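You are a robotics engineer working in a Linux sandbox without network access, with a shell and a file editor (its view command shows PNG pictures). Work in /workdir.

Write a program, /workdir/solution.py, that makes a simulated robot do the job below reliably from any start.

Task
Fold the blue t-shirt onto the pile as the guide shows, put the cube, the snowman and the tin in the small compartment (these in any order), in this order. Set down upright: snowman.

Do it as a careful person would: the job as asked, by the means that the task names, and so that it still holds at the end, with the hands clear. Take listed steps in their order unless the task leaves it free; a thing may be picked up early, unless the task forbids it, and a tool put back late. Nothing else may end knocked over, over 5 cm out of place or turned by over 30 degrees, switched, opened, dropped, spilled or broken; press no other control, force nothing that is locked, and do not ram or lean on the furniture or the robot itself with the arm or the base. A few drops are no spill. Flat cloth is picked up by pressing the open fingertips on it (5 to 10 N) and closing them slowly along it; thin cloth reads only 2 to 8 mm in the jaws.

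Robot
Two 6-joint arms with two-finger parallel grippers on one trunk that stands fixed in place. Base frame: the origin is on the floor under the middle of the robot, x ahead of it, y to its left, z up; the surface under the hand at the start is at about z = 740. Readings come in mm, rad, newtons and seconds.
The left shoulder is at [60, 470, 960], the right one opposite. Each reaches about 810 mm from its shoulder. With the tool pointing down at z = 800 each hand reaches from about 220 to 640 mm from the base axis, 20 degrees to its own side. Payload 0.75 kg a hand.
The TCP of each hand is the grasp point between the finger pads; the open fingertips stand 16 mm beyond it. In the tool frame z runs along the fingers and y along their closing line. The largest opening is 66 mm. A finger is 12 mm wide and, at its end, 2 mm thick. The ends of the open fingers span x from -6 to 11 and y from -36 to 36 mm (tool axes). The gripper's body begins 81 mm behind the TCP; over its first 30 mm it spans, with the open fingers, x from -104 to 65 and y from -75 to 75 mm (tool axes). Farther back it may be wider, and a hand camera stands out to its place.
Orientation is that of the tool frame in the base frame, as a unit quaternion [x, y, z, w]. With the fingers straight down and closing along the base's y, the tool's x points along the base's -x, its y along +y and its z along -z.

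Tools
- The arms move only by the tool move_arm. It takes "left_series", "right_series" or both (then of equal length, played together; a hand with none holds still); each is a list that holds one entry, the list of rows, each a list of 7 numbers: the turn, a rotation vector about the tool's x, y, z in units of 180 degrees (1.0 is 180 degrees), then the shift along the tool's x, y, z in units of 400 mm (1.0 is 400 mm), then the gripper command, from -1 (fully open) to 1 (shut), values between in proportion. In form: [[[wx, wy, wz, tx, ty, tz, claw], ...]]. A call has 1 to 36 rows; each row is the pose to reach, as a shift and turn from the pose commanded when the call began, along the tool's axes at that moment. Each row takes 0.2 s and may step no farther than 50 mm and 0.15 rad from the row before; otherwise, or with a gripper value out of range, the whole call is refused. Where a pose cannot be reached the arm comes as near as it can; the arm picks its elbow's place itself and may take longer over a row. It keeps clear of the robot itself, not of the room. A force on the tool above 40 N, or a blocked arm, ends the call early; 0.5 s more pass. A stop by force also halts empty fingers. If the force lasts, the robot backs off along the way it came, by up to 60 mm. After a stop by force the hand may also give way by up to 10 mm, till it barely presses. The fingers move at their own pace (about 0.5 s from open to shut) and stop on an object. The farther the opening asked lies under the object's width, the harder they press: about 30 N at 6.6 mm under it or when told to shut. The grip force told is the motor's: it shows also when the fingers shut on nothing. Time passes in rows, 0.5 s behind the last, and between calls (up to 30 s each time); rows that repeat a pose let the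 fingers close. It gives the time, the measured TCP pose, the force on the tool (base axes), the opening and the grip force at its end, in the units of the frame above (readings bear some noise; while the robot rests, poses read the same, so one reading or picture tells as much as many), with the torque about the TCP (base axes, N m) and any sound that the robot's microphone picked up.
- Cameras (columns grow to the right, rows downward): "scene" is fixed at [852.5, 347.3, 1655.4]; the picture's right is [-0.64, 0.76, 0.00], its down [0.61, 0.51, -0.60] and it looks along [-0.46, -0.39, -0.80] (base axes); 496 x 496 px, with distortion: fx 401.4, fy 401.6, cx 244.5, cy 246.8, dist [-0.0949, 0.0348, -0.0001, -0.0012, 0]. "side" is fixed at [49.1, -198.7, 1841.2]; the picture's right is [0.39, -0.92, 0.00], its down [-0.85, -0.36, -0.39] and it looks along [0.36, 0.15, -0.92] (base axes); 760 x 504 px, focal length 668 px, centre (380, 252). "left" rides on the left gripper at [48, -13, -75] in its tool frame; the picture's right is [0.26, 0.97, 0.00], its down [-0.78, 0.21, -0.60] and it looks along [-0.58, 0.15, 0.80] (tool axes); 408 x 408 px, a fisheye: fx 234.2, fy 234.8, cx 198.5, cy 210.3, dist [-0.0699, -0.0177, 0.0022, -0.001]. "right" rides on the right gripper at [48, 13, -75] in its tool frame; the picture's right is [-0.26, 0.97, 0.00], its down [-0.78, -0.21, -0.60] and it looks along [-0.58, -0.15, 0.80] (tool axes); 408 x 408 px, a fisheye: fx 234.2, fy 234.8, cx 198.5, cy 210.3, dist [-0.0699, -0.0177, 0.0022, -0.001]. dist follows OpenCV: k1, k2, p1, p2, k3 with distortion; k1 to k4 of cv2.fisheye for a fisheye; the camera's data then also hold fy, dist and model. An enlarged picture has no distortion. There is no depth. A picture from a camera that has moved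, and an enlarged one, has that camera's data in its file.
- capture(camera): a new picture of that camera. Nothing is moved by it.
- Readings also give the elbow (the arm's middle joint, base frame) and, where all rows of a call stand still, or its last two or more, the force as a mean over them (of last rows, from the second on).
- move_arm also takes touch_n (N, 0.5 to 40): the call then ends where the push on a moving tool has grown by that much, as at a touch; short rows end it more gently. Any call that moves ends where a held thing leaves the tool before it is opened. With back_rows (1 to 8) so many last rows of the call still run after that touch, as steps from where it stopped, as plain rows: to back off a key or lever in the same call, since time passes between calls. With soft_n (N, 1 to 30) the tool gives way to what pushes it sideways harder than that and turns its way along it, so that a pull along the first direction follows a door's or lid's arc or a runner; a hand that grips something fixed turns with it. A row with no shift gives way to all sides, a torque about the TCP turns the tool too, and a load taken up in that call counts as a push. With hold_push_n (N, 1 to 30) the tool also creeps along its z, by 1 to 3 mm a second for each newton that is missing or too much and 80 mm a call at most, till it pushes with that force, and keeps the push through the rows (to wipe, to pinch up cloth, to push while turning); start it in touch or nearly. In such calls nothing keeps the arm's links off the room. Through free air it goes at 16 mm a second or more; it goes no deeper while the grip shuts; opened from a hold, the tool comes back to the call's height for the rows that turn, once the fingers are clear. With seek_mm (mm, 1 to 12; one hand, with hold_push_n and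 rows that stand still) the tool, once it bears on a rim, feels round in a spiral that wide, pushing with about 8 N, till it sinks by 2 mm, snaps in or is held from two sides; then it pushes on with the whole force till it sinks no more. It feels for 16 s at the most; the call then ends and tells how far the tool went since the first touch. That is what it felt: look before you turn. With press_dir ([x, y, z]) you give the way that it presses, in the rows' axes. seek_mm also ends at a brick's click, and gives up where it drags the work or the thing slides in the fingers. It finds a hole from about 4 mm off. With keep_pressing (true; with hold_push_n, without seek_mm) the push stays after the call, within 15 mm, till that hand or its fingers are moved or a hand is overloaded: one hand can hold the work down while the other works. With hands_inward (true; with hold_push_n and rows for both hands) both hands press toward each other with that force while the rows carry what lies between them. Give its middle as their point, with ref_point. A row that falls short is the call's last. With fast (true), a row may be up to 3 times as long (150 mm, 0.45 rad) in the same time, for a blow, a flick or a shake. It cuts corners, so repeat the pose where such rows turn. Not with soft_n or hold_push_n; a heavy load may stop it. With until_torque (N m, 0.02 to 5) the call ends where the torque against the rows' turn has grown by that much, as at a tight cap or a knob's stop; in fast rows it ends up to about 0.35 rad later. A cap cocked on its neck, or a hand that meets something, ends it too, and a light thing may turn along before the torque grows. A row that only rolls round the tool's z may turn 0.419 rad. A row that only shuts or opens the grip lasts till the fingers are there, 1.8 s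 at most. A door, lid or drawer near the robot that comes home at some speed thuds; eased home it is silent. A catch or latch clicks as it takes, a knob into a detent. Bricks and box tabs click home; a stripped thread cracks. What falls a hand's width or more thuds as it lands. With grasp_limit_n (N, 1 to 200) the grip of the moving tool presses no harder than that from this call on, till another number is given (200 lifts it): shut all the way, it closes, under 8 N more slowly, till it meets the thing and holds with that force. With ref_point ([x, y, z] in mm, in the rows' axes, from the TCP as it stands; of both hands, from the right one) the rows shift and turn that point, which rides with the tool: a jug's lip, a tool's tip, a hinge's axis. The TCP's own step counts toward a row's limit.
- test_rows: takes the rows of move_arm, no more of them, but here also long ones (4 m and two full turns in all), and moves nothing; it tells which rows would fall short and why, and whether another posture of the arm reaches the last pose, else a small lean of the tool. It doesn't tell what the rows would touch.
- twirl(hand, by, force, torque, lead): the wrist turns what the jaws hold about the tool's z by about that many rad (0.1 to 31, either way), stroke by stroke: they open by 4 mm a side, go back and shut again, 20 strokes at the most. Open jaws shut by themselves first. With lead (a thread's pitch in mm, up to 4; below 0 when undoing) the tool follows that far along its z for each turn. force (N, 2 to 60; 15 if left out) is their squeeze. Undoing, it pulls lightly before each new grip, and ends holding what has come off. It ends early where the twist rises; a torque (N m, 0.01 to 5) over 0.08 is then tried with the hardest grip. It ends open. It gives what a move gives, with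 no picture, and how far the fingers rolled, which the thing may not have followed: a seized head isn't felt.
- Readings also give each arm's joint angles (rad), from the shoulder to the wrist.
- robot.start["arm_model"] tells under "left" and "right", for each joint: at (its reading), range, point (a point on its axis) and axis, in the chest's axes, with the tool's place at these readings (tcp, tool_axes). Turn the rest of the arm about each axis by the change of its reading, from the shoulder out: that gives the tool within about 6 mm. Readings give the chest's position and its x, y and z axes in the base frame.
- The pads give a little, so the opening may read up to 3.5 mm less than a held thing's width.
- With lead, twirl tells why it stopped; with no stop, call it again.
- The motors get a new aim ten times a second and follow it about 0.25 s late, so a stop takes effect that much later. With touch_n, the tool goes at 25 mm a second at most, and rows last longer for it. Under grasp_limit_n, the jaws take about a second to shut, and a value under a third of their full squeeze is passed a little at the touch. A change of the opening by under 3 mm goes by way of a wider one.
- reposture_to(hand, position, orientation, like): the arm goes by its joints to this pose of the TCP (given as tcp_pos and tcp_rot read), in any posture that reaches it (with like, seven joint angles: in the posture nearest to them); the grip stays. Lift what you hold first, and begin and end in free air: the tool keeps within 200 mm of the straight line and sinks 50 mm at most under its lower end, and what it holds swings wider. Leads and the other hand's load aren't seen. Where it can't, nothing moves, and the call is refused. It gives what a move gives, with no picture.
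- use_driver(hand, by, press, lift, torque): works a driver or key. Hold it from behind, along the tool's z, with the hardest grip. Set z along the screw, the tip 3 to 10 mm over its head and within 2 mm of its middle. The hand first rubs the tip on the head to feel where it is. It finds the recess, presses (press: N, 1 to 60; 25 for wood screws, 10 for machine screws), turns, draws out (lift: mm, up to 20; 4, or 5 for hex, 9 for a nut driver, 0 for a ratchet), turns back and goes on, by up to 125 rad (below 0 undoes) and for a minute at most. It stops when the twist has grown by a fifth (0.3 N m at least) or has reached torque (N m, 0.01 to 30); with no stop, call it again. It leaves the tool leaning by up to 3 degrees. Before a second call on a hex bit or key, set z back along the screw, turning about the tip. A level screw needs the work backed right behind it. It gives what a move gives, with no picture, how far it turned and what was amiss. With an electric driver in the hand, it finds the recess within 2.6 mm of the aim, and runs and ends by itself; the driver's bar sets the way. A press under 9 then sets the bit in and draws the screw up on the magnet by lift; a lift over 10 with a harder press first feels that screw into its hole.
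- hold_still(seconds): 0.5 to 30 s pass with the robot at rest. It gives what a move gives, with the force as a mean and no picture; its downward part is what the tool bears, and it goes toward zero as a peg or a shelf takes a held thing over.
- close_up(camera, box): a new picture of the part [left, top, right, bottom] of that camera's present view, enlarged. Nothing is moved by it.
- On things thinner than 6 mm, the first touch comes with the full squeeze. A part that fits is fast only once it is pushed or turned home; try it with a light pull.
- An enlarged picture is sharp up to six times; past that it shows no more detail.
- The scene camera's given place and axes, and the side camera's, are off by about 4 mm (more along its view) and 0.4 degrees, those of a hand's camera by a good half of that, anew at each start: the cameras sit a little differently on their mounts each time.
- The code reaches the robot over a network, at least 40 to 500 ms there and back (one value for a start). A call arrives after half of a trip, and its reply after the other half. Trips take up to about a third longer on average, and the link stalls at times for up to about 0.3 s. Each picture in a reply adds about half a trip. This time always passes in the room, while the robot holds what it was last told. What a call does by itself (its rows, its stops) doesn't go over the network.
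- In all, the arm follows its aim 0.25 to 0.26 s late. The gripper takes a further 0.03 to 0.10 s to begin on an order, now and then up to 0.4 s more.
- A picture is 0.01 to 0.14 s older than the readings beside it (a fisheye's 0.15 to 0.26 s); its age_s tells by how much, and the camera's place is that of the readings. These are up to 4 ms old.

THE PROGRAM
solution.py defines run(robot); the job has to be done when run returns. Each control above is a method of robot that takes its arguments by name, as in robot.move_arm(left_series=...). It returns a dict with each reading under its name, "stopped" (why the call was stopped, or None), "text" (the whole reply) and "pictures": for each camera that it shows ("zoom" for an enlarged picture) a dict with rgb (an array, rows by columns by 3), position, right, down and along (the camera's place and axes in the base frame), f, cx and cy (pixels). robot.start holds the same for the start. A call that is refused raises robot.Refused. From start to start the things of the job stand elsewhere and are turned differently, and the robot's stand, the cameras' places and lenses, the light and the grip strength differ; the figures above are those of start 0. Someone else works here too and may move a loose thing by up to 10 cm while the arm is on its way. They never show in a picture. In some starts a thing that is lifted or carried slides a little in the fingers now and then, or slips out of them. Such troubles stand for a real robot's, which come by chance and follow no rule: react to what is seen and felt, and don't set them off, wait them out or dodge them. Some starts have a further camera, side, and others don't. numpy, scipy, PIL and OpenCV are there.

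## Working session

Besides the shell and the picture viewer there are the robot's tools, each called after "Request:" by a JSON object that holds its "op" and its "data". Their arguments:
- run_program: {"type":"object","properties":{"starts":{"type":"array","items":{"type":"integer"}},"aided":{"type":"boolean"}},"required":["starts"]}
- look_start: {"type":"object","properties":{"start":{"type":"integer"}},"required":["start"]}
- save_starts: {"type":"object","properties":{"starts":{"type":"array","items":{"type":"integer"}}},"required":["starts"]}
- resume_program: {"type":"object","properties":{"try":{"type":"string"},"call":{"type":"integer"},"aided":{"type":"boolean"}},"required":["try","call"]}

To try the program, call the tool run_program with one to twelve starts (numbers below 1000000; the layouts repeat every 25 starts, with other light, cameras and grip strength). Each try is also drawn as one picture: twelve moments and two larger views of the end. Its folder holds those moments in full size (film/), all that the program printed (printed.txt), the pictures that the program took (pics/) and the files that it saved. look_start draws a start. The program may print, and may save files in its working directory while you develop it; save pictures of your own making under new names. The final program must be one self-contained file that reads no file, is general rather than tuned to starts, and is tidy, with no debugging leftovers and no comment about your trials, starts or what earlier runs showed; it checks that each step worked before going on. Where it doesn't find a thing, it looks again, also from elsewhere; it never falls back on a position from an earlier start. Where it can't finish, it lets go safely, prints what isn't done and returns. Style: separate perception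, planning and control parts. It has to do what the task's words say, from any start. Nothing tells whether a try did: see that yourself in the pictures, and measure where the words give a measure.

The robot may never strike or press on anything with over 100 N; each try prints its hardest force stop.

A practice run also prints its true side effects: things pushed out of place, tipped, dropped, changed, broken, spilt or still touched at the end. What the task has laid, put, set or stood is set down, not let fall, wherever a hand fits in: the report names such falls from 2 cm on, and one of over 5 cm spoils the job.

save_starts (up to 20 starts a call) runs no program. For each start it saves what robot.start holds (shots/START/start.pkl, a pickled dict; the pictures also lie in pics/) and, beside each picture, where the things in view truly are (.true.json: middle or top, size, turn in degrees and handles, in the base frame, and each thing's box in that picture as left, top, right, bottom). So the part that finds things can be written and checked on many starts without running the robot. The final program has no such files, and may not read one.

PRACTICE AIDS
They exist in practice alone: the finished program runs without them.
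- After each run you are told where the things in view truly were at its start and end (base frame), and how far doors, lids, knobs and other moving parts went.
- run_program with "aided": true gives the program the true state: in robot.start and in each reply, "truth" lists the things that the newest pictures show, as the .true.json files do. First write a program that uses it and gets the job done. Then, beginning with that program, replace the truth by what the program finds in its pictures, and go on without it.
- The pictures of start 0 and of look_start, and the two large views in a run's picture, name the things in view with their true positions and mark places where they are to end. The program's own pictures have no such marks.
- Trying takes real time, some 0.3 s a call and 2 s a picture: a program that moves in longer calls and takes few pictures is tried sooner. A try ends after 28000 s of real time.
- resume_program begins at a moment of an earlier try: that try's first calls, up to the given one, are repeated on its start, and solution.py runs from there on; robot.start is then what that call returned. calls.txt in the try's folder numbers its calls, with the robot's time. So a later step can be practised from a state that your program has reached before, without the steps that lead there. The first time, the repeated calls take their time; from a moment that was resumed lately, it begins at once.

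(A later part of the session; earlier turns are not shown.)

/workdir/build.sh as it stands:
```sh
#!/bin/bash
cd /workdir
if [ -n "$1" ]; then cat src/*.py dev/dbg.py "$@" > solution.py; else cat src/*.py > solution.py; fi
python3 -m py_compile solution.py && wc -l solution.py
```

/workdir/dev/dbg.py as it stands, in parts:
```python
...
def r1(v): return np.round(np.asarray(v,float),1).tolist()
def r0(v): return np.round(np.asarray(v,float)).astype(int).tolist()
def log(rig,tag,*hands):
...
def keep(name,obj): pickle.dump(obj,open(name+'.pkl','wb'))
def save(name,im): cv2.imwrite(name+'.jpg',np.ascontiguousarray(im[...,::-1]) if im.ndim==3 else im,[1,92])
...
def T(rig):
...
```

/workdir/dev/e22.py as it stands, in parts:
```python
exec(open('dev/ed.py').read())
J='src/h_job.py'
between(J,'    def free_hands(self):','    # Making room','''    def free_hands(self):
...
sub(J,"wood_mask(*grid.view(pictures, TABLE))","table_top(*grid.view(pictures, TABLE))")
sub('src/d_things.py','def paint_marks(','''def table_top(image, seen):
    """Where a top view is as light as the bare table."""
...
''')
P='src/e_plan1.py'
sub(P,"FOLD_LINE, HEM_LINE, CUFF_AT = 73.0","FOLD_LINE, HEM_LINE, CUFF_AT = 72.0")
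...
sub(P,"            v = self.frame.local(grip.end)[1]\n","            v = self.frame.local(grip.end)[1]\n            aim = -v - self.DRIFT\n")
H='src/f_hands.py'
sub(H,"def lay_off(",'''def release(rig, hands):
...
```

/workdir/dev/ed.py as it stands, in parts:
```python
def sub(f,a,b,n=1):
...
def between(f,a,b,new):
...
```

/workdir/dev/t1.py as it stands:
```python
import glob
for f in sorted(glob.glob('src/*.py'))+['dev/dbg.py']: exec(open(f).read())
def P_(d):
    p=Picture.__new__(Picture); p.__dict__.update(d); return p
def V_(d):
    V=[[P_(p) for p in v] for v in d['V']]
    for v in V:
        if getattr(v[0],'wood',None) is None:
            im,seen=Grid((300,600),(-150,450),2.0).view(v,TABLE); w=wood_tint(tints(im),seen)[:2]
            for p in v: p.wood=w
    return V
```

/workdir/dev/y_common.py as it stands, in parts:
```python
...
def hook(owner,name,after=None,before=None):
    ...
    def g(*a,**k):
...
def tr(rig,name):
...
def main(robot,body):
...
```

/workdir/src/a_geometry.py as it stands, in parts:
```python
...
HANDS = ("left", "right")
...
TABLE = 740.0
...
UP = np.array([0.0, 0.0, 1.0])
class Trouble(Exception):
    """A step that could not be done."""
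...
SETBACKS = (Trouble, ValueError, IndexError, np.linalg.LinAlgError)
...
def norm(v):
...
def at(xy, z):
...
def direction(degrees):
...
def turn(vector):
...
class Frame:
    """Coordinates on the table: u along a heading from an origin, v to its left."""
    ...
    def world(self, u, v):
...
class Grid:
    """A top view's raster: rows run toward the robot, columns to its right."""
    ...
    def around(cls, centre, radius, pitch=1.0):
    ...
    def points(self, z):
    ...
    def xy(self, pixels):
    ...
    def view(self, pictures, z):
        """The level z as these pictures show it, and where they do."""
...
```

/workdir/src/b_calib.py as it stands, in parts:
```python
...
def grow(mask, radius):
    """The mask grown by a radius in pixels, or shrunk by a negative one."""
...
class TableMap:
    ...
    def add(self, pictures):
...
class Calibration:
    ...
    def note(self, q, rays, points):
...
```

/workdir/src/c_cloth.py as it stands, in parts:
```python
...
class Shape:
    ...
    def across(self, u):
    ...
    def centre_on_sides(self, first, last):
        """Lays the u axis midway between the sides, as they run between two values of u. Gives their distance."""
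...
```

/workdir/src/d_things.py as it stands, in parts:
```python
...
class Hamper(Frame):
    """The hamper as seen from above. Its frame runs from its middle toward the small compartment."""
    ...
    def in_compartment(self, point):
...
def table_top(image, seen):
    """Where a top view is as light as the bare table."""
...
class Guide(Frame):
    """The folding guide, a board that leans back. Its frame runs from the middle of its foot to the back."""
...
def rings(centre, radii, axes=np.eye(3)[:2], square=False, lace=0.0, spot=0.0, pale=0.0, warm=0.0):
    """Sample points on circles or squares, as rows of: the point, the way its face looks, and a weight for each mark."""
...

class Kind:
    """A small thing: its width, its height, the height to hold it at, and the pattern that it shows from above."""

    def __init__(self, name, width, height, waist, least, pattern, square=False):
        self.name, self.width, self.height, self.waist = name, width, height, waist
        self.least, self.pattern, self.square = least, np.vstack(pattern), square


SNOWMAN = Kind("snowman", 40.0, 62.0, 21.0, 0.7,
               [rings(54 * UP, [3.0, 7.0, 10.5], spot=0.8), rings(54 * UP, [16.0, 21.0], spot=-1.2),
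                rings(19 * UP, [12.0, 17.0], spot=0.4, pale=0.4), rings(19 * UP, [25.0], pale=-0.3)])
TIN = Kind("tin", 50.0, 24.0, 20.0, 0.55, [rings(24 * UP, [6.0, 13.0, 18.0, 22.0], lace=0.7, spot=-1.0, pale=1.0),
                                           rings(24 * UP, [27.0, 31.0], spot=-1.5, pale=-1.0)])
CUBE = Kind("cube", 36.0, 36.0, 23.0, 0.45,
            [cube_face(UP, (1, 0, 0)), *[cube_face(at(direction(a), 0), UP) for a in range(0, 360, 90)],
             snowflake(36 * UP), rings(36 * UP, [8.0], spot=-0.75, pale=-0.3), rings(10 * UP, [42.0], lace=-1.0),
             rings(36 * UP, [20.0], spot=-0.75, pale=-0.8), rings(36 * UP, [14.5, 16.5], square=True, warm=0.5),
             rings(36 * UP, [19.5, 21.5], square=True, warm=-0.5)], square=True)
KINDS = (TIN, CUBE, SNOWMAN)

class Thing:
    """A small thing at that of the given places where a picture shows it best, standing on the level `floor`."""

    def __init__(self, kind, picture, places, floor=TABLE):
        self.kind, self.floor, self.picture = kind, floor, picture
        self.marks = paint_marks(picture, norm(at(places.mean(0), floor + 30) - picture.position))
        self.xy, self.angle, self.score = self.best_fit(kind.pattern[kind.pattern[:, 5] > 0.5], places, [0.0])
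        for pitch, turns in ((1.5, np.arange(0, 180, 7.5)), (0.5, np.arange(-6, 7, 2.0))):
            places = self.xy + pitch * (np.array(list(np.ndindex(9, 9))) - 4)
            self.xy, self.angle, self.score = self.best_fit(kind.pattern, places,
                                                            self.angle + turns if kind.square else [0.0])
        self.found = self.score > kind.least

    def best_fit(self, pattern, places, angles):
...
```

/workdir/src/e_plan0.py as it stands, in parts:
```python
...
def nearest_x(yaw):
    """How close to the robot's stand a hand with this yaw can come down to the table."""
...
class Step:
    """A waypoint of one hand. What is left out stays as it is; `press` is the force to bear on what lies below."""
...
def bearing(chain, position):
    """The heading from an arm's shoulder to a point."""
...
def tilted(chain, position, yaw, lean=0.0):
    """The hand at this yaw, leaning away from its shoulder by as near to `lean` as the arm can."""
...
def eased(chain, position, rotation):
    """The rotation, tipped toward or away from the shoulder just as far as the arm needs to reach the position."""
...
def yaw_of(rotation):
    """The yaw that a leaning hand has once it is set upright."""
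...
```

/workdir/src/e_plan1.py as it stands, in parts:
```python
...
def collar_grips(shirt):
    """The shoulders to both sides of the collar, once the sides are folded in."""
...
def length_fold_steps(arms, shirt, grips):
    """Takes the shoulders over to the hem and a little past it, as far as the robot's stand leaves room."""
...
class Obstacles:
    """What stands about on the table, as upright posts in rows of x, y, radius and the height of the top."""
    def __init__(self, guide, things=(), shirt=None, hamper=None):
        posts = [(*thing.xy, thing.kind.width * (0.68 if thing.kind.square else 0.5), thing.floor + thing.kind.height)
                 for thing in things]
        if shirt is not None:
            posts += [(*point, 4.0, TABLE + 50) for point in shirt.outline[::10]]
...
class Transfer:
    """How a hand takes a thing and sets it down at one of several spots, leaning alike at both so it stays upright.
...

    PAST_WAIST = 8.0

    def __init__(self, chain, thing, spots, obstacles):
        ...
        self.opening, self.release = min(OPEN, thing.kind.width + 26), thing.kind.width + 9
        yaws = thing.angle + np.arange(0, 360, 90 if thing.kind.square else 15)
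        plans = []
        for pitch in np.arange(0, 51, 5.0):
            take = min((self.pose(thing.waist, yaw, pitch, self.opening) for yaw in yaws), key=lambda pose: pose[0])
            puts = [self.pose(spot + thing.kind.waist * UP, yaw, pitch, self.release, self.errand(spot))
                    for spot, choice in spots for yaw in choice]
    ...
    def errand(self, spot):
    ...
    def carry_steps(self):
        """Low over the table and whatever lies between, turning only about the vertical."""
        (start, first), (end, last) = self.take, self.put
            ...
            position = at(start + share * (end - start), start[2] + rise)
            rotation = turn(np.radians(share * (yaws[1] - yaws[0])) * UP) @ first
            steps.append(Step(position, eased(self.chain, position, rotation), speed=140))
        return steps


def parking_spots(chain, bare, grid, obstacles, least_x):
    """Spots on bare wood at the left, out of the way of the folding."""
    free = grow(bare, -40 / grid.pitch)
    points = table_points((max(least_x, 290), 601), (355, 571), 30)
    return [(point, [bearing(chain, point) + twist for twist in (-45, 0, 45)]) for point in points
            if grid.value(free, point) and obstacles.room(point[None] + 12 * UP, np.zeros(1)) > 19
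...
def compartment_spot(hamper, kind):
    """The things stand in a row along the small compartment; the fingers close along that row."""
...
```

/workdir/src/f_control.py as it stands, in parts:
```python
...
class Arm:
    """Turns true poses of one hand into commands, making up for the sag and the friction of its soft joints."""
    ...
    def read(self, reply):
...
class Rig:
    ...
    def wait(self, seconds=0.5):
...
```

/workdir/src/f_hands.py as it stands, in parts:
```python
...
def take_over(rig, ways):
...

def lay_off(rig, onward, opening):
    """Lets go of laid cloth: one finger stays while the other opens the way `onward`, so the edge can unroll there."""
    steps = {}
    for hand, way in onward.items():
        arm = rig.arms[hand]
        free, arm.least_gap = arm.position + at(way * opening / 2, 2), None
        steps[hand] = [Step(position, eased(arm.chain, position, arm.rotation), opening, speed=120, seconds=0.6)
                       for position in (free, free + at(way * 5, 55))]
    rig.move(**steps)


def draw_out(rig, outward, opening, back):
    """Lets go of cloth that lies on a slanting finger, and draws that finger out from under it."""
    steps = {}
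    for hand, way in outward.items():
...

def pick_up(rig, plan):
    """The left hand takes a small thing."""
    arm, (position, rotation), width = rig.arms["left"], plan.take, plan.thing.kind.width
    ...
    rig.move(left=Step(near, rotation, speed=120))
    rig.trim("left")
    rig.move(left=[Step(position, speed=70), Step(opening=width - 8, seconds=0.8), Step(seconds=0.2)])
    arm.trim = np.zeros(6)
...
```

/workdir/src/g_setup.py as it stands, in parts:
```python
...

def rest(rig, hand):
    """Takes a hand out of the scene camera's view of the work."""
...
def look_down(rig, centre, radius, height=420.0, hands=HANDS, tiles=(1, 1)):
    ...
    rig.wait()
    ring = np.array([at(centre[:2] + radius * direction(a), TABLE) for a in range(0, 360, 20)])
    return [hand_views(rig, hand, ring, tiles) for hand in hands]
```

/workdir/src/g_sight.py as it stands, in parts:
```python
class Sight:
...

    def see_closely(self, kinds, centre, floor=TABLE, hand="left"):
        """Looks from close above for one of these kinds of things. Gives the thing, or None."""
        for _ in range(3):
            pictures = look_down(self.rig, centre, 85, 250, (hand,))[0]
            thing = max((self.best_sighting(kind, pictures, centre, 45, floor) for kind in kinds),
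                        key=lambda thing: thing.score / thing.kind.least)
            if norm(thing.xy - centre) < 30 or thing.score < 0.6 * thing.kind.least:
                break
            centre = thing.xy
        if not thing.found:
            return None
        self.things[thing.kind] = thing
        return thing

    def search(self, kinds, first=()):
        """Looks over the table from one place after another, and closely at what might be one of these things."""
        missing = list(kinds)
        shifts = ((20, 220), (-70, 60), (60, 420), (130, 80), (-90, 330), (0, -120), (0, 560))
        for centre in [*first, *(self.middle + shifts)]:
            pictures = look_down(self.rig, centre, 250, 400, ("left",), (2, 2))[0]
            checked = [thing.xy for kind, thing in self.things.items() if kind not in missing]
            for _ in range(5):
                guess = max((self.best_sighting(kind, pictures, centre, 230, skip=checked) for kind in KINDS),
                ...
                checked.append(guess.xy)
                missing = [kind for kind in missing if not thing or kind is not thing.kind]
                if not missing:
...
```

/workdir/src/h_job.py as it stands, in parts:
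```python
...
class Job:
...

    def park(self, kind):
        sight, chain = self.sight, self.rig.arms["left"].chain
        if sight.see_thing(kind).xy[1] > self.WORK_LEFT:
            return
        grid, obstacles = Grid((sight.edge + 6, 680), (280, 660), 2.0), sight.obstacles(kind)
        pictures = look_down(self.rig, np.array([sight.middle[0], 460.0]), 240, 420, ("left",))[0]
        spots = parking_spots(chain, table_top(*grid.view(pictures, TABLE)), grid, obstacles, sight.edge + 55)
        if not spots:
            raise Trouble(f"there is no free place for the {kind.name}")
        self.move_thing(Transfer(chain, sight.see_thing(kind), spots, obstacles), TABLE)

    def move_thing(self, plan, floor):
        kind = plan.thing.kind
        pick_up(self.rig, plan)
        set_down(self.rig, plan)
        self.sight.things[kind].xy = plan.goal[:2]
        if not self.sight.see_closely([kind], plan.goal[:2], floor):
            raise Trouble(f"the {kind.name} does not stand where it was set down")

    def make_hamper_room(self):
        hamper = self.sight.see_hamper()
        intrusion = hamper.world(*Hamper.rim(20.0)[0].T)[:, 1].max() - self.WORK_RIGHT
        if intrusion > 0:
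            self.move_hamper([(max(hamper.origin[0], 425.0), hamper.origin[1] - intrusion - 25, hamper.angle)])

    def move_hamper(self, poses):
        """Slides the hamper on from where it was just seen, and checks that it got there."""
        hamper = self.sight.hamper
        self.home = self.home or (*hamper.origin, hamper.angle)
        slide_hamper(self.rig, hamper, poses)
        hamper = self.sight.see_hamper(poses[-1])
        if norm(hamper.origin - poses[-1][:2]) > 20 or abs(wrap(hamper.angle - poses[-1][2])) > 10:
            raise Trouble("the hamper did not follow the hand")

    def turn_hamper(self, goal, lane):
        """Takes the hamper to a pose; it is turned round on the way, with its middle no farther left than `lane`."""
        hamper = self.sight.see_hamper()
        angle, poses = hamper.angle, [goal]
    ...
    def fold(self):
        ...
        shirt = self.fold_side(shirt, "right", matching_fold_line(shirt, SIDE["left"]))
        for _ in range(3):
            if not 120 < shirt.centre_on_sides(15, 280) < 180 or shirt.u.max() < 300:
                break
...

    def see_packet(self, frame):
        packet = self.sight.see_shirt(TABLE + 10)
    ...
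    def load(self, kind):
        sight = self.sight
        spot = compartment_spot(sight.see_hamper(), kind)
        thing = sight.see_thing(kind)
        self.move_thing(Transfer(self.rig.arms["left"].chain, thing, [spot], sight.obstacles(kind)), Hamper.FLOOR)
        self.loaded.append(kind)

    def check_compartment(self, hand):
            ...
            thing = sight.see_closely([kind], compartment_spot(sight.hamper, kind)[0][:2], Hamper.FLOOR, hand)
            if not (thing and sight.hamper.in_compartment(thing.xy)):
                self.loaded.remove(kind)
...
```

View /workdir/tmp/m.png

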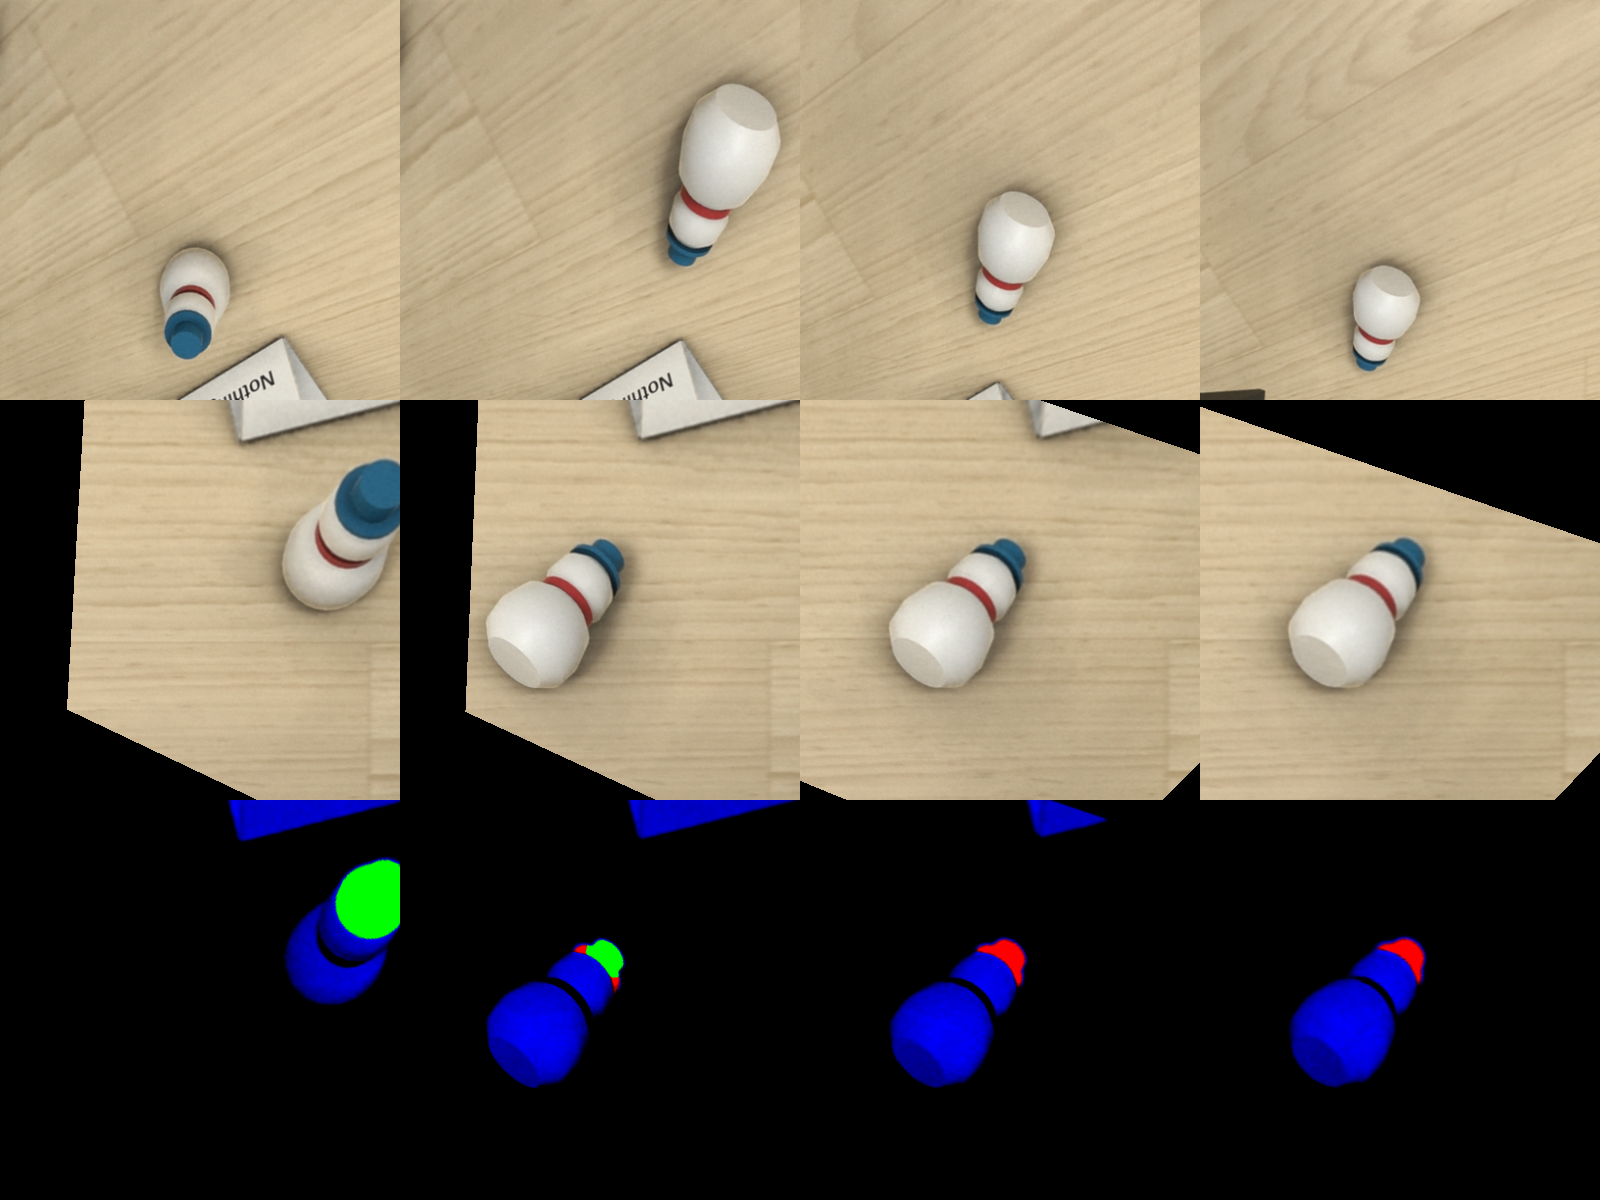

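```bash
cd /workdir && python3 - <<'E'
import pickle,json,glob
d=pickle.load(open('runs/026_start135/look019.pkl','rb'))
print(d['things']['snowman']); print(d['look'])
d=pickle.load(open('runs/026_start135/look016.pkl','rb'))
print(d['things']['snowman']); print(d['things']['tin']); print(d['things']['cube'])
E
sed -n 1,60p src/c_cloth.py
```

```text
{'name': 'snowman', 'centre': [571.0, 95.0, 757.0], 'size': [40.0, 40.0, 62.0], 'yaw': 57.0, 'tilt': 101, 'foot_top_z': [724.0, 789.0]}
(array([582. ,  80.5]), 85, 250, ('left',))
{'name': 'snowman', 'centre': [594.0, 25.0, 771.0], 'size': [40.0, 40.0, 62.0], 'yaw': -3.0, 'tilt': 0, 'foot_top_z': [740.0, 802.0]}
{'name': 'tin', 'centre': [321.0, 318.0, 752.0], 'size': [50.0, 50.0, 24.0], 'yaw': -135.0, 'tilt': 0, 'foot_top_z': [740.0, 764.0]}
{'name': 'cube', 'centre': [542.0, 392.0, 758.0], 'size': [36.0, 36.0, 36.0], 'yaw': 171.0, 'tilt': 0, 'foot_top_z': [740.0, 776.0]}
# ======================================================================================================================
# Perception: cloth
# ======================================================================================================================

SHIRT_COLOUR, PILE_COLOUR, ROBOT_COLOUR = range(3)


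def colour_masks(picture):
    """Channels that tell how far each pixel is the blue shirt, the pile's top, and the robot."""
    tint = tints(picture.rgb, 0.8)
    red, yellow = np.moveaxis(tint[..., :2] - picture.wood, -1, 0)
    bare = (np.abs(red) < 0.08) & (np.abs(yellow) < 0.1)
    light = tint[..., 2] - np.percentile(tint[bare, 2] if bare.sum() > 500 else tint[..., 2], 75)
    cool = red < -0.3
    blue = cool & (yellow < 0.46 * red)
    dark = (light < -1.1) & ~cool & (red < 0.55)
    return np.dstack([blue, cool & ~blue, dark]).astype(np.uint8) * 255


def largest(mask):
    count, labels, stats, _ = cv2.connectedComponentsWithStats(mask.astype(np.uint8))
    return labels == 1 + stats[1:, cv2.CC_STAT_AREA].argmax() if count > 1 else mask


def footprint(grid, views, z, colour=SHIRT_COLOUR):
    """Where every view that sees the level z shows this colour."""
    shown, denied = np.zeros(grid.shape, bool), np.zeros(grid.shape, bool)
    points = grid.points(z)
    for picture in [picture for view in views for picture in view]:
        masks, seen = picture.sample(points, colour_masks(picture))
        inside = masks[..., colour] > 127
        shown |= seen & inside
        denied |= seen & ~inside & ~grow(masks[..., ROBOT_COLOUR] > 127, 2)
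    return shown & ~denied


def filled(mask):
    contours, _ = cv2.findContours(mask.astype(np.uint8), cv2.RETR_EXTERNAL, cv2.CHAIN_APPROX_NONE)
    return cv2.drawContours(np.zeros(mask.shape, np.uint8), contours, -1, 1, -1) > 0


def evenly(outline):
    """An outline smoothed, running anticlockwise, with one point to the millimetre."""
    line = sum(np.roll(outline, shift, 0) for shift in range(-2, 3)) / 5
    line = line if cv2.contourArea(line.astype(np.float32), True) > 0 else line[::-1]
    run = np.r_[0, np.cumsum(np.linalg.norm(np.diff(line, axis=0), axis=1))]
    return np.array([np.interp(np.arange(0, run[-1]), run, column) for column in line.T]).T


def bends_of(outline):
    """By how many degrees an outline turns at each of its points; above zero at a corner that points outward."""
    chords = np.roll(outline, -13, 0) - outline
    headings = np.degrees(np.arctan2(chords[:, 1], chords[:, 0]))
    return wrap(headings - np.roll(headings, 13))


class Shape:
    """An outline on the table, as the points inside it, one to the square millimetre, in a frame of its own."""

    def __init__(self, points, frame):
```

```bash
cd /workdir && cp -r src src_026 && cat dev/ed.py && python3 - <<'E'
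import sys; sys.path.insert(0,'dev')
from ed import *
f='src/d_things.py'
between(f,'class Kind:','SNOWMAN = Kind','''class Kind:
    """A small thing: its width, its height, the height to hold it at, and the pattern that it shows from above.

    `least` is the score from which it counts as seen. It can be held the same way after a turn by `period` degrees.
    """

    def __init__(self, name, width, height, waist, least, pattern, period=15):
        self.name, self.width, self.height, self.waist = name, width, height, waist
        self.least, self.pattern, self.period = least, np.vstack(pattern), period
        self.radius = width * {90: 0.68, 180: 1.0}.get(period, 0.5)


''')
sub(f,"warm=-0.5)], square=True)\n","""warm=-0.5)], period=90)
FALLEN_SNOWMAN = Kind("snowman", 40.0, 40.0, 20.0, 0.8,
                      [rings((0, 0, 19), [5.0, 12.0, 17.0], lace=-1.5, pale=0.5), rings((40, 0, 12), [3.0], lace=0.4, spot=0.4),
                       rings((26, 0, 15), [3.0, 6.0], lace=-0.5, spot=-0.5, pale=0.4),
                       rings((0, 0, 19), [25.0], lace=-1.0, pale=-0.8)[2:-2], rings((28, 20, 15), [2.0], pale=-0.3),
                       rings((28, -20, 15), [2.0], pale=-0.3)], period=180)
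""")
sub(f,"""        self.xy, self.angle, self.score = self.best_fit(kind.pattern[kind.pattern[:, 5] > 0.5], places, [0.0])
        for pitch, turns in ((1.5, np.arange(0, 180, 7.5)), (0.5, np.arange(-6, 7, 2.0))):
            places = self.xy + pitch * (np.array(list(np.ndindex(9, 9))) - 4)
            self.xy, self.angle, self.score = self.best_fit(kind.pattern, places,
                                                            self.angle + turns if kind.square else [0.0])
""","""        angles = range(0, 360, 20) if kind is FALLEN_SNOWMAN else [0.0]
        self.xy, self.angle, self.score = self.best_fit(kind.pattern[kind.pattern[:, 5] > 0.5], places, angles)
        for pitch, turns in ((1.5, np.arange(-90, 90, 7.5)), (0.5, np.arange(-6, 7, 2.0))):
            places = self.xy + pitch * (np.array(list(np.ndindex(9, 9))) - 4)
            angles = self.angle + turns if kind.period >= 90 else [0.0]
            self.xy, self.angle, self.score = self.best_fit(kind.pattern, places, angles)
""")
E
cat > dev/v40.py <<'E'
exec(open('dev/t1.py').read())
import re,sys
rows=[]
K=(TIN,CUBE,SNOWMAN,FALLEN_SNOWMAN)
for run in sorted(glob.glob('runs/026_start*')):
    n=0
    for f in sorted(glob.glob(run+'/look*.pkl')):
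        d=pickle.load(open(f,'rb'))
        if d['look'][1]!=85: continue
        c=d['look'][0][:2]; T={k:d['things'][k] for k in('tin','cube','snowman') if k in d['things']}
        name=min(T,key=lambda k:norm(np.array(T[k]['centre'][:2])-c)); t=T[name]
        if norm(np.array(t['centre'][:2])-c)>45: name='none'
        elif t['tilt']>45: name='fallen'
        n+=1
        if n>22: break
        p=V_(d)[0][0]; g=Grid.around(c,45,4.0); pl=g.points(TABLE).reshape(-1,3)[:,:2]
        th=[Thing(k,p,pl) for k in K]
        rows.append((name,[x.score for x in th]))
        if name=='fallen': print(f[-11:],np.round([x.score for x in th],2),r0([*th[3].xy,th[3].angle]),r0(t['centre']))
for name in('tin','cube','snowman','fallen','none'):
    a=np.array([s for n,s in rows if n==name])
    if len(a): print(name,len(a),'min',a.min(0).round(2),'med',np.median(a,0).round(2),'max',a.max(0).round(2))
E
time python3 dev/v40.py
```

```text
def sub(f,a,b,n=1):
    s=open('/workdir/'+f).read(); assert a in s,(f,a); open('/workdir/'+f,'w').write(s.replace(a,b,n))
def between(f,a,b,new):
    s=open('/workdir/'+f).read(); i=s.index(a); j=s.index(b,i+1) if b else len(s); open('/workdir/'+f,'w').write(s[:i]+new+s[j:])
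look019.pkl [0.6  0.7  0.3  1.11] [564, 100, 316] [571, 95, 757]
look020.pkl [0.58 0.65 0.31 1.05] [566, 100, 320] [571, 95, 757]
look021.pkl [0.6  0.7  0.3  1.12] [562, 101, 320] [571, 95, 757]
look026.pkl [0.59 0.64 0.31 1.05] [566, 100, 318] [571, 95, 757]
look027.pkl [0.59 0.7  0.31 1.11] [563, 100, 318] [571, 95, 757]
look030.pkl [0.59 0.65 0.3  1.06] [566, 100, 318] [571, 95, 757]
look031.pkl [0.6  0.7  0.3  1.11] [562, 100, 318] [571, 95, 757]
tin 84 min [0.77 0.   0.22 0.56] med [1.   0.05 0.27 0.76] max [1.   0.66 0.27 0.78]
cube 79 min [0.15 0.65 0.02 0.14] med [0.17 1.14 0.04 0.2 ] max [0.62 1.41 1.01 0.7 ]
snowman 67 min [0.   0.   1.1  0.49] med [0.01 0.02 1.13 0.54] max [0.18 0.27 1.17 0.72]
fallen 7 min [0.58 0.64 0.3  1.05] med [0.59 0.7  0.3  1.11] max [0.6  0.7  0.31 1.12]
none 8 min [0.01 0.01 0.01 0.12] med [0.28 0.04 0.2  0.4 ] max [0.43 0.2  0.32 0.42]
real	1m36.084s
user	1m33.103s
sys	0m1.383s
```

```bash
cd /workdir && python3 - <<'E'
import sys; sys.path.insert(0,'dev')
from ed import *
f='src/d_things.py'
sub(f,'''    """A small thing at that of the given places where a picture shows it best, standing on the level `floor`."""''','''    """A small thing at that of the given places where a picture shows it best, resting on the level `floor`."""''')
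sub(f,'''        self.found = self.score > kind.least
''','''        self.found, self.fallen = self.score > kind.least, kind is FALLEN_SNOWMAN
''')
sub(f,'''        self.kind, self.floor, self.picture = kind, floor, picture
''','''        self.kind, self.floor, self.picture, self.fallen = kind, floor, picture, kind is FALLEN_SNOWMAN
''')
sub(f,"self.found, self.fallen = self.score > kind.least, kind is FALLEN_SNOWMAN","self.found = self.score > kind.least")
sub(f,"if kind is FALLEN_SNOWMAN else [0.0]","if self.fallen else [0.0]")
f='src/g_sight.py'
between(f,'    def see_closely','    def search','''    def see_closely(self, kinds, centre, floor=TABLE, hand="left"):
        """Looks from close above for one of these kinds of things, standing or fallen. Gives the thing, or None."""
        kinds = [*kinds, FALLEN_SNOWMAN] if SNOWMAN in kinds else kinds
        for _ in range(3):
            pictures = look_down(self.rig, centre, 85, 250, (hand,))[0]
            thing = max((self.best_sighting(kind, pictures, centre, 45, floor) for kind in kinds),
                        key=lambda thing: thing.score)
            if norm(thing.xy - centre) < 30 or thing.score < 0.6 * thing.kind.least:
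                break
            centre = thing.xy
        if not thing.found:
            return None
        self.things[SNOWMAN if thing.fallen else thing.kind] = thing
        return thing

    def still_there(self, thing):
        """A last look from the left hand, which is about to take the thing."""
        picture, = hand_views(self.rig, "left", circle(thing.xy, 60, thing.floor + 15))
        now = Thing(thing.kind, picture, Grid.around(thing.xy, 20, 4.0).points(TABLE).reshape(-1, 3)[:, :2], thing.floor)
        return now.score > 0.5 * thing.kind.least and norm(now.xy - thing.xy) < 9

''')
sub(f,"if not thing or kind is not thing.kind]","if not thing or self.things.get(kind) is not thing]")
f='src/g_setup.py'
sub(f,'''    ring = np.array([at(centre[:2] + radius * direction(a), TABLE) for a in range(0, 360, 20)])
    return [hand_views(rig, hand, ring, tiles) for hand in hands]''','''    return [hand_views(rig, hand, circle(centre, radius), tiles) for hand in hands]''')
sub(f,'''def rest(rig''','''def circle(centre, radius, z=TABLE):
    return np.array([at(centre[:2] + radius * direction(angle), z) for angle in range(0, 360, 20)])


def rest(rig''')
f='src/e_plan1.py'
sub(f,'''        posts = [(*thing.xy, thing.kind.width * (0.68 if thing.kind.square else 0.5), thing.floor + thing.kind.height)
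                 for thing in things]
''','''        posts = [(*thing.xy, thing.kind.radius, thing.floor + thing.kind.height) for thing in things]
''')
sub(f,"    PAST_WAIST = 8.0\n","    PAST_WAIST, PITCHES, SWING, FIRST_YAW = 8.0, range(0, 51, 5), 0.0, 0\n")
sub(f,"""        yaws = thing.angle + np.arange(0, 360, 90 if thing.kind.square else 15)
        plans = []
        for pitch in np.arange(0, 51, 5.0):
""","""        yaws, plans = thing.angle + np.arange(self.FIRST_YAW, 360, thing.kind.period), []
        for pitch in self.PITCHES:
""")
sub(f,"yaw, pitch, self.release, self.errand(spot))","yaw, pitch - self.SWING, self.release, self.errand(spot))")
sub(f,'"""Low over the table and whatever lies between, turning only about the vertical."""','"""Low over the table and whatever lies between."""')
sub(f,"""np.radians(share * (yaws[1] - yaws[0])) * UP) @ first
""","""np.radians(share * (yaws[1] - yaws[0])) * UP) @ first
            rotation = rotation @ turn([0, np.radians(share * self.SWING), 0])
""")
between(f,'def parking_spots','    free = grow','''class Righting(Transfer):
    """Takes the fallen snowman with the hand over its head, and swings it upright on the way."""

    PITCHES, SWING, FIRST_YAW = (54,), 96.0, 180


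def parking_spots(chain, bare, grid, obstacles, least_x, twists):
    """Spots on bare wood at the left, out of the way of the folding, for a hand twisted by one of these angles."""
''')
sub(f,"for twist in (-45, 0, 45)])","for twist in twists])")
f='src/f_hands.py'
sub(f,'''def pick_up(rig, plan):
    """The left hand takes a small thing."""''','''def pick_up(rig, plan, still_there):
    """The left hand takes a small thing, if that has not been moved while the hand came."""''')
sub(f,'''    rig.trim("left")
    rig.move(left=[Step(position, speed=70), Step(opening=width''','''    if not still_there(plan.thing):
        raise Trouble(f"the {plan.thing.kind.name} is no longer in its place")
    rig.trim("left")
    rig.move(left=[Step(position, speed=70), Step(opening=width''')
between(f,'def lay_off','def draw_out','''def lay_off(rig, onward, opening):
    """Lets go of laid cloth: one finger stays while the other opens the way `onward`, so the edge can unroll there."""
    steps = {}
    for hand, way in onward.items():
        arm = rig.arms[hand]
        room = np.clip((arm.position[0] - nearest_x(yaw_of(arm.rotation))) / max(-way[0], 0.01), 0, opening / 2 + 5)
        shift, arm.least_gap = min(room, opening / 2), None
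        places = arm.position + at(way * shift, 2), arm.position + at(way * room, 57)
        steps[hand] = [Step(position, eased(arm.chain, position, arm.rotation), max(2 * shift, 20), speed=120, seconds=0.6)
                       for position in places]
    rig.move(**steps)


''')
f='src/h_job.py'
between(f,'    def park(self','    def make_hamper_room','''    def park(self, kind):
        if self.see_standing(kind).xy[1] > self.WORK_LEFT:
            return
        spots, thing = self.free_spots(kind, (-45, 0, 45)), self.see_standing(kind)
        self.move_thing(Transfer(self.rig.arms["left"].chain, thing, spots, self.sight.obstacles(kind)))

    def free_spots(self, kind, twists):
        sight = self.sight
        grid = Grid((sight.edge + 6, 680), (280, 660), 2.0)
        pictures = look_down(self.rig, np.array([sight.middle[0], 460.0]), 240, 420, ("left",))[0]
        spots = parking_spots(self.rig.arms["left"].chain, table_top(*grid.view(pictures, TABLE)), grid,
                              sight.obstacles(kind), sight.edge + 55, twists)
        if not spots:
            raise Trouble(f"there is no free place for the {kind.name}")
        return spots

    def see_standing(self, kind):
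        """Finds a thing and, if it has fallen over, stands it up. It may first have to be laid across the arm's way."""
        for _ in range(4):
            thing = self.sight.see_thing(kind)
            if not thing.fallen:
                return thing
            task = self.rig.arms["left"].chain, thing, self.free_spots(kind, (-90, 90)), self.sight.obstacles(kind)
            plan = Righting(*task)
            self.move_thing(plan if plan.cost < 100 else Transfer(*task), SNOWMAN)
        raise Trouble(f"the {kind.name} does not come to stand")

    def move_thing(self, plan, kind=None):
        kind = kind or plan.thing.kind
        pick_up(self.rig, plan, self.sight.still_there)
        set_down(self.rig, plan)
        plan.thing.xy, plan.thing.floor = plan.goal[:2], plan.goal[2]
        thing = self.sight.see_closely([kind], plan.goal[:2], plan.goal[2])
        if not thing or thing.fallen and not plan.thing.fallen:
            raise Trouble(f"the {kind.name} does not stand where it was set down")

''')
sub(f,'''        spot = compartment_spot(sight.see_hamper(), kind)
        thing = sight.see_thing(kind)
        self.move_thing(Transfer(self.rig.arms["left"].chain, thing, [spot], sight.obstacles(kind)), Hamper.FLOOR)
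''','''        spot = compartment_spot(sight.see_hamper(), kind)
        thing = self.see_standing(kind)
        self.move_thing(Transfer(self.rig.arms["left"].chain, thing, [spot], sight.obstacles(kind)))
''')
sub(f,"if not (thing and sight.hamper.in_compartment(thing.xy)):","if not thing or thing.fallen or not sight.hamper.in_compartment(thing.xy):")
between(f,'        for _ in range(3):\n            if not 120','    def see_packet','''        hem = self.fold_length(shirt)
        return self.see_packet(shirt.frame), hem

    def fold_length(self, shirt):
        for _ in range(3):
            if not 120 < shirt.centre_on_sides(15, 280) < 180 or shirt.u.max() < 300:
                break
            shirt.length = shirt.u.max()
            grips, hem = collar_grips(shirt), shirt.frame.world(32, shirt.across(32))
            try:
                pinch(self.rig, grips, tries=2)
                take_over(self.rig, length_fold_steps(self.rig.arms, shirt, grips))
                lay_off(self.rig, {hand: -shirt.frame.along for hand in HANDS}, 36)
                return hem
            except SETBACKS:
                self.free_hands()
                shirt = self.see_in_frame(shirt)
                if shirt.u.max() < 230:
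                    return hem
        raise Trouble("the t-shirt does not lie folded to the pile's size")

''')
E
grep -n "square" src/*.py | head -20; grep -n "def centre_on_sides" -A16 src/c_cloth.py
```

```text
src/a_geometry.py:11:from scipy.optimize import least_squares
src/b_calib.py:107:            x = least_squares(misfit, np.zeros(6), loss="soft_l1", f_scale=0.5, x_scale=[1] * 3 + [0.005] * 3).x
src/b_calib.py:172:    fit = least_squares(misfit, np.concatenate([part.x for part in parts]) / spread, loss="soft_l1", max_nfev=12)
src/c_cloth.py:58:    """An outline on the table, as the points inside it, one to the square millimetre, in a frame of its own."""
src/c_cloth.py:105:    def square_end(self, widths, angles, depth=70.0):
src/c_cloth.py:106:        """Looks for an end of the outline that is square and of a width in this range, and sets the frame there."""
src/d_things.py:93:                  "it is not square": len(self.points) < 0.8 * self.length * self.width}
src/d_things.py:174:def rings(centre, radii, axes=np.eye(3)[:2], square=False, lace=0.0, spot=0.0, pale=0.0, warm=0.0):
src/d_things.py:175:    """Sample points on circles or squares, as rows of: the point, the way its face looks, and a weight for each mark."""
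src/d_things.py:176:    count = 24 if square else 14
src/d_things.py:177:    angles = np.radians((np.arange(count * len(radii)) + 0.5) * 360 * (1 + (not square) * 0.382 / count) / count)
src/d_things.py:179:    ways /= np.abs(ways).max(1, keepdims=True) if square else 1
src/d_things.py:218:             rings(36 * UP, [20.0], spot=-0.75, pale=-0.8), rings(36 * UP, [14.5, 16.5], square=True, warm=0.5),
src/d_things.py:219:             rings(36 * UP, [19.5, 21.5], square=True, warm=-0.5)], period=90)
src/e_plan1.py:57:        square = 70 < side * wrap(heading(after - corner) - heading(corner - before)) < 100
src/e_plan1.py:58:        if side * (last - corner)[1] < 15 and square and 47 < run < 92:
src/h_job.py:131:            hem = len(shirt.points) > SPREAD_AREA and shirt.square_end((222, 278), range(360))
77:    def centre_on_sides(self, first, last):
78-        """Lays the u axis midway between the sides, as they run between two values of u. Gives their distance."""
79-        stations = np.linspace(first, last, 12)
80-        sides = np.array([self.across(u) for u in stations])
81-        known = ~np.isnan(sides[:, 0])
82-        if known.sum() < 4:
83-            return 0.0
84-        slope, offset = np.polyfit(stations[known], sides[known].mean(1), 1)
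85-        self.set_frame(Frame(self.frame.world(0, offset), self.frame.angle + np.degrees(np.arctan(slope))))
86-        return float(np.median(np.diff(sides[known])))
87-
88-
89-class Shirt(Shape):
90-    """The blue shirt. Where its hem shows, `width` is the hem's and the frame runs from its middle into the body."""
91-
92-    def __init__(self, grid, views, z=TABLE + 4):
93-        blue = largest(footprint(grid, views, z))
```

```bash
cd /workdir && cat > dev/v41.py <<'E'
exec(open('dev/t1.py').read())
st=pickle.load(open('cache/start135.pkl','rb')); arm=Arm('left',st); ch=arm.chain
gd=Guide.__new__(Guide); Frame.__init__(gd,(706,-147),14); ob=Obstacles(gd)
class Th:
    kind=FALLEN_SNOWMAN; floor=TABLE; fallen=True
    @property
    def waist(s): return at(s.xy,760)
spots=[(p,[bearing(ch,p)+t for t in(-90,90)]) for p in table_points((300,601),(355,571),60)]
for xy in((300,0),(450,0),(570,100),(600,-20),(320,320),(450,400),(580,450),(311,64)):
    out=[]
    for h in range(0,360,45):
        t=Th(); t.xy=np.array(xy,float); t.angle=h+bearing(ch,t.xy)
        r=Righting(ch,t,spots,ob); tr=Transfer(ch,t,spots,ob)
        s=f'{r.cost:.0f}'
        if r.cost>=100:
            t2=Th(); t2.xy=tr.goal[:2]; t2.angle=t.angle+yaw_of(tr.put[1])-yaw_of(tr.take[1]); s+=f'({tr.cost:.0f},{Righting(ch,t2,spots,ob).cost:.0f})'
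        out.append(s)
    print(xy,*out)
print(r0(r.goal),r0(np.degrees(ch.limits)))
E
python3 dev/v41.py
```

```text
(300, 0) 2642(15,43) 1740(17,43) 214(20,43) 50 938(15,43) 50 214(20,43) 1740(17,43)
(450, 0) 4292(20,43) 3365(26,43) 1345(900,43) 50 689(20,43) 50 1345(900,43) 3365(26,43)
(570, 100) 4674(24,43) 3742(30,43) 1585(1115,43) 48 622(24,43) 48 1585(1115,43) 3742(30,43)
(600, -20) 6651(336,43) 5696(1219,43) 3499(3087,370) 1350(1219,43) 297(336,43) 1350(1219,43) 3499(3087,370) 5696(1219,43)
(320, 320) 231(8,43) 91 46 43 1482(8,43) 43 46 91
(450, 400) 521(7,43) 90 44 42 1267(7,43) 42 44 90
(580, 450) 2485(6,370) 1585(9,370) 125(11,370) 41 951(6,370) 41 125(11,370) 1585(9,370)
(311, 64) 1639(13,43) 1405(16,43) 51 48 1072(13,43) 48 51 1405(16,43)
[361, 451, 740] [[-175, 175], [-104, 70], [2, 178], [-175, 175], [-105, 126], [-175, 175]]
```

```bash
cd /workdir && python3 - <<'E'
import sys; sys.path.insert(0,'dev')
from ed import *
f='src/d_things.py'
between(f,'class Kind:','SNOWMAN = Kind','''class Kind:
    """A small thing: its width, its height, the height to hold it at, and the pattern that it shows from above.

    It counts as seen from the score `least` on. One that is not round has a `radius` and the `yaws` to hold it with.
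    """

    def __init__(self, name, width, height, waist, least, pattern, radius=None, yaws=range(0, 360, 15)):
        self.name, self.width, self.height, self.waist = name, width, height, waist
        self.least, self.pattern = least, np.vstack(pattern)
        self.round, self.radius, self.yaws = radius is None, radius or width / 2, yaws


''')
sub(f,"warm=-0.5)], period=90)","warm=-0.5)], 24.5, range(0, 360, 90))")
between(f,'FALLEN_SNOWMAN = Kind','KINDS = ','''FALLEN_SNOWMAN = Kind("snowman", 40.0, 40.0, 20.0, 0.8,
                      [rings((0, 0, 19), [5.0, 12.0, 17.0], lace=-1.5, pale=0.5),
                       rings((26, 0, 15), [3.0, 6.0], lace=-0.5, spot=-0.5, pale=0.4),
                       rings((40, 0, 12), [3.0], lace=0.4, spot=0.4),
                       rings((0, 0, 19), [25.0], lace=-1.0, pale=-0.8)[2:-2],
                       *[rings((28, v, 15), [2.0], pale=-0.3) for v in (-20, 20)]], 40.0, (-30, 0, 30, 150, 180, 210))
''')
sub(f,"self.angle + turns if kind.period >= 90 else [0.0]","[0.0] if kind.round else self.angle + turns")
f='src/e_plan1.py'
sub(f,"    PAST_WAIST, PITCHES, SWING, FIRST_YAW = 8.0, range(0, 51, 5), 0.0, 0\n","    PAST_WAIST, PITCHES, SWING, YAWS = 8.0, range(0, 51, 5), 0.0, None\n")
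sub(f,"thing.angle + np.arange(self.FIRST_YAW, 360, thing.kind.period), []","np.add(thing.angle, self.YAWS or thing.kind.yaws), []")
sub(f,"PITCHES, SWING, FIRST_YAW = (54,), 96.0, 180","PITCHES, SWING, YAWS = (54,), 96.0, (180,)")
between(f,'def parking_spots','    return [(point','''def parking_spots(chain, thing, bare, grid, obstacles, least_x):
    """Spots on bare wood at the left, out of the way of the folding. A fallen thing is laid across the arm's way."""
    free = grow(bare, -40 / grid.pitch)
    twists, most_x = ((-90, 90), 515) if thing.fallen else ((-45, 0, 45), 601)
    points = table_points((max(least_x, 290), most_x), (355, 571), 30)
''')
f='src/h_job.py'
between(f,'    def park(self','    def move_thing','''    def park(self, kind):
        if self.see_standing(kind).xy[1] > self.WORK_LEFT:
            return
        spots, thing = self.free_spots(kind), self.see_standing(kind)
        self.move_thing(kind, Transfer(self.rig.arms["left"].chain, thing, spots, self.sight.obstacles(kind)))

    def free_spots(self, kind):
        sight = self.sight
        grid = Grid((sight.edge + 6, 680), (280, 660), 2.0)
        pictures = look_down(self.rig, np.array([sight.middle[0], 460.0]), 240, 420, ("left",))[0]
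        spots = parking_spots(self.rig.arms["left"].chain, sight.things[kind], table_top(*grid.view(pictures, TABLE)),
                              grid, sight.obstacles(kind), sight.edge + 55)
        if not spots:
            raise Trouble(f"there is no free place for the {kind.name}")
        return spots

    def see_standing(self, kind):
        """Finds a thing and, if it has fallen over, stands it up. It may first have to be laid another way round."""
        for _ in range(4):
            thing = self.sight.see_thing(kind)
            if not thing.fallen:
                return thing
            task = self.rig.arms["left"].chain, thing, self.free_spots(kind), self.sight.obstacles(kind)
            plan = Righting(*task)
            self.move_thing(kind, plan if plan.cost < 100 else Transfer(*task))
        raise Trouble(f"the {kind.name} does not come to stand")

''')
sub(f,'''    def move_thing(self, plan, kind=None):
        kind = kind or plan.thing.kind
''','''    def move_thing(self, kind, plan):
''')
sub(f,'self.move_thing(Transfer(self.rig.arms["left"].chain, thing, [spot]','self.move_thing(kind, Transfer(self.rig.arms["left"].chain, thing, [spot]')
sub('dev/v41.py','(300,601)','(300,515)')
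sub('dev/v41.py',"t2.angle=t.angle+","t2.angle=t.angle+")
E
python3 dev/v41.py
cat > dev/z_fall.py <<'E'
def last_look(r,s,thing):
    rig=s.rig; p,=hand_views(rig,'left',circle(thing.xy,60,thing.floor+15)); S['ll']=S.get('ll',0)+1; save(f"last{S['ll']}",p.rgb)
    now=Thing(thing.kind,p,Grid.around(thing.xy,20,4.0).points(TABLE).reshape(-1,3)[:,:2],thing.floor)
    keep(f"last{S['ll']}",dict(p=dict(p.__dict__),xy=thing.xy,name=thing.kind.name,fallen=thing.fallen,floor=thing.floor))
    note('lastlook',thing.kind.name,thing.fallen,r,round(now.score,2),r1(now.xy-thing.xy),tr(rig,thing.kind.name))
hook(Sight,'still_there',last_look)
def knock(job,h):
    rig=job.rig; t=job.sight.see_thing(SNOWMAN); ch=rig.arms['left'].chain; d=direction(h)
    def st(p,z,**k): p=at(p,z); return Step(p,tilted(ch,p,bearing(ch,p)),**k)
    rig.travel(left=st(t.xy-40*d,880,opening=0)); rig.move(left=[st(t.xy-40*d,788,speed=100),st(t.xy+22*d,788,speed=60),st(t.xy+22*d,880)]); rig.wait(2)
    log(rig,f'knocked {h}')
def body(job):
    S['job']=job; n=job.rig.number; S['cap']=1500; S['most']=12
    job.survey()
    sn=job.sight.things[SNOWMAN]
    others=[t.xy for k,t in job.sight.things.items() if k is not SNOWMAN]+list(job.sight.shirt.outline[::20])
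    hs=[h for h in range(n*47%360,n*47%360+360,20) if all(norm(sn.xy+k*direction(h)-o)>55 for o in others for k in(-40,40,70)) and (sn.xy+80*direction(h))[0]>job.sight.edge+40 and job.rig.guide.room(at(sn.xy+80*direction(h),760)[None],np.zeros(1))>40]
    if hs: knock(job,hs[0])
    job.clear_table()
    job.attempt(job.turn_hamper,(max(425.0,job.sight.edge+165),-300.0,job.sight.hamper.angle),0.0) if 0 else 0
    for k in KINDS: job.sight.see_thing(k)
def run(robot): main(robot,body)
E
./build.sh dev/y_common.py dev/z_fall.py
```

```text
(300, 0) 2642(15,43) 1740(16,45) 214(18,45) 50 939(15,43) 50 214(18,41) 1740(16,41)
(450, 0) 4292(20,43) 3365(24,45) 1345(33,41) 50 689(20,43) 50 1345(33,45) 3365(24,41)
(570, 100) 4674(24,43) 3742(25,264) 1585(238,264) 48 622(24,43) 48 1585(238,41) 3742(25,41)
(600, -20) 6651(336,43) 5696(444,264) 3499(1796,264) 1350(444,264) 297(336,43) 1350(444,41) 3499(1796,41) 5696(444,41)
(320, 320) 232(8,43) 91 46 44 1482(8,43) 44 46 91
(450, 400) 521(6,43) 90 44 42 1267(6,43) 42 44 90
(580, 450) 2485(7,43) 1586(8,264) 126(10,264) 42 951(7,43) 42 126(10,41) 1586(8,41)
(311, 64) 1639(13,43) 1405(14,45) 51 48 1072(13,43) 48 51 1405(14,41)
[395, 451, 740] [[-175, 175], [-104, 70], [2, 178], [-175, 175], [-105, 126], [-175, 175]]
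2674 solution.py
```

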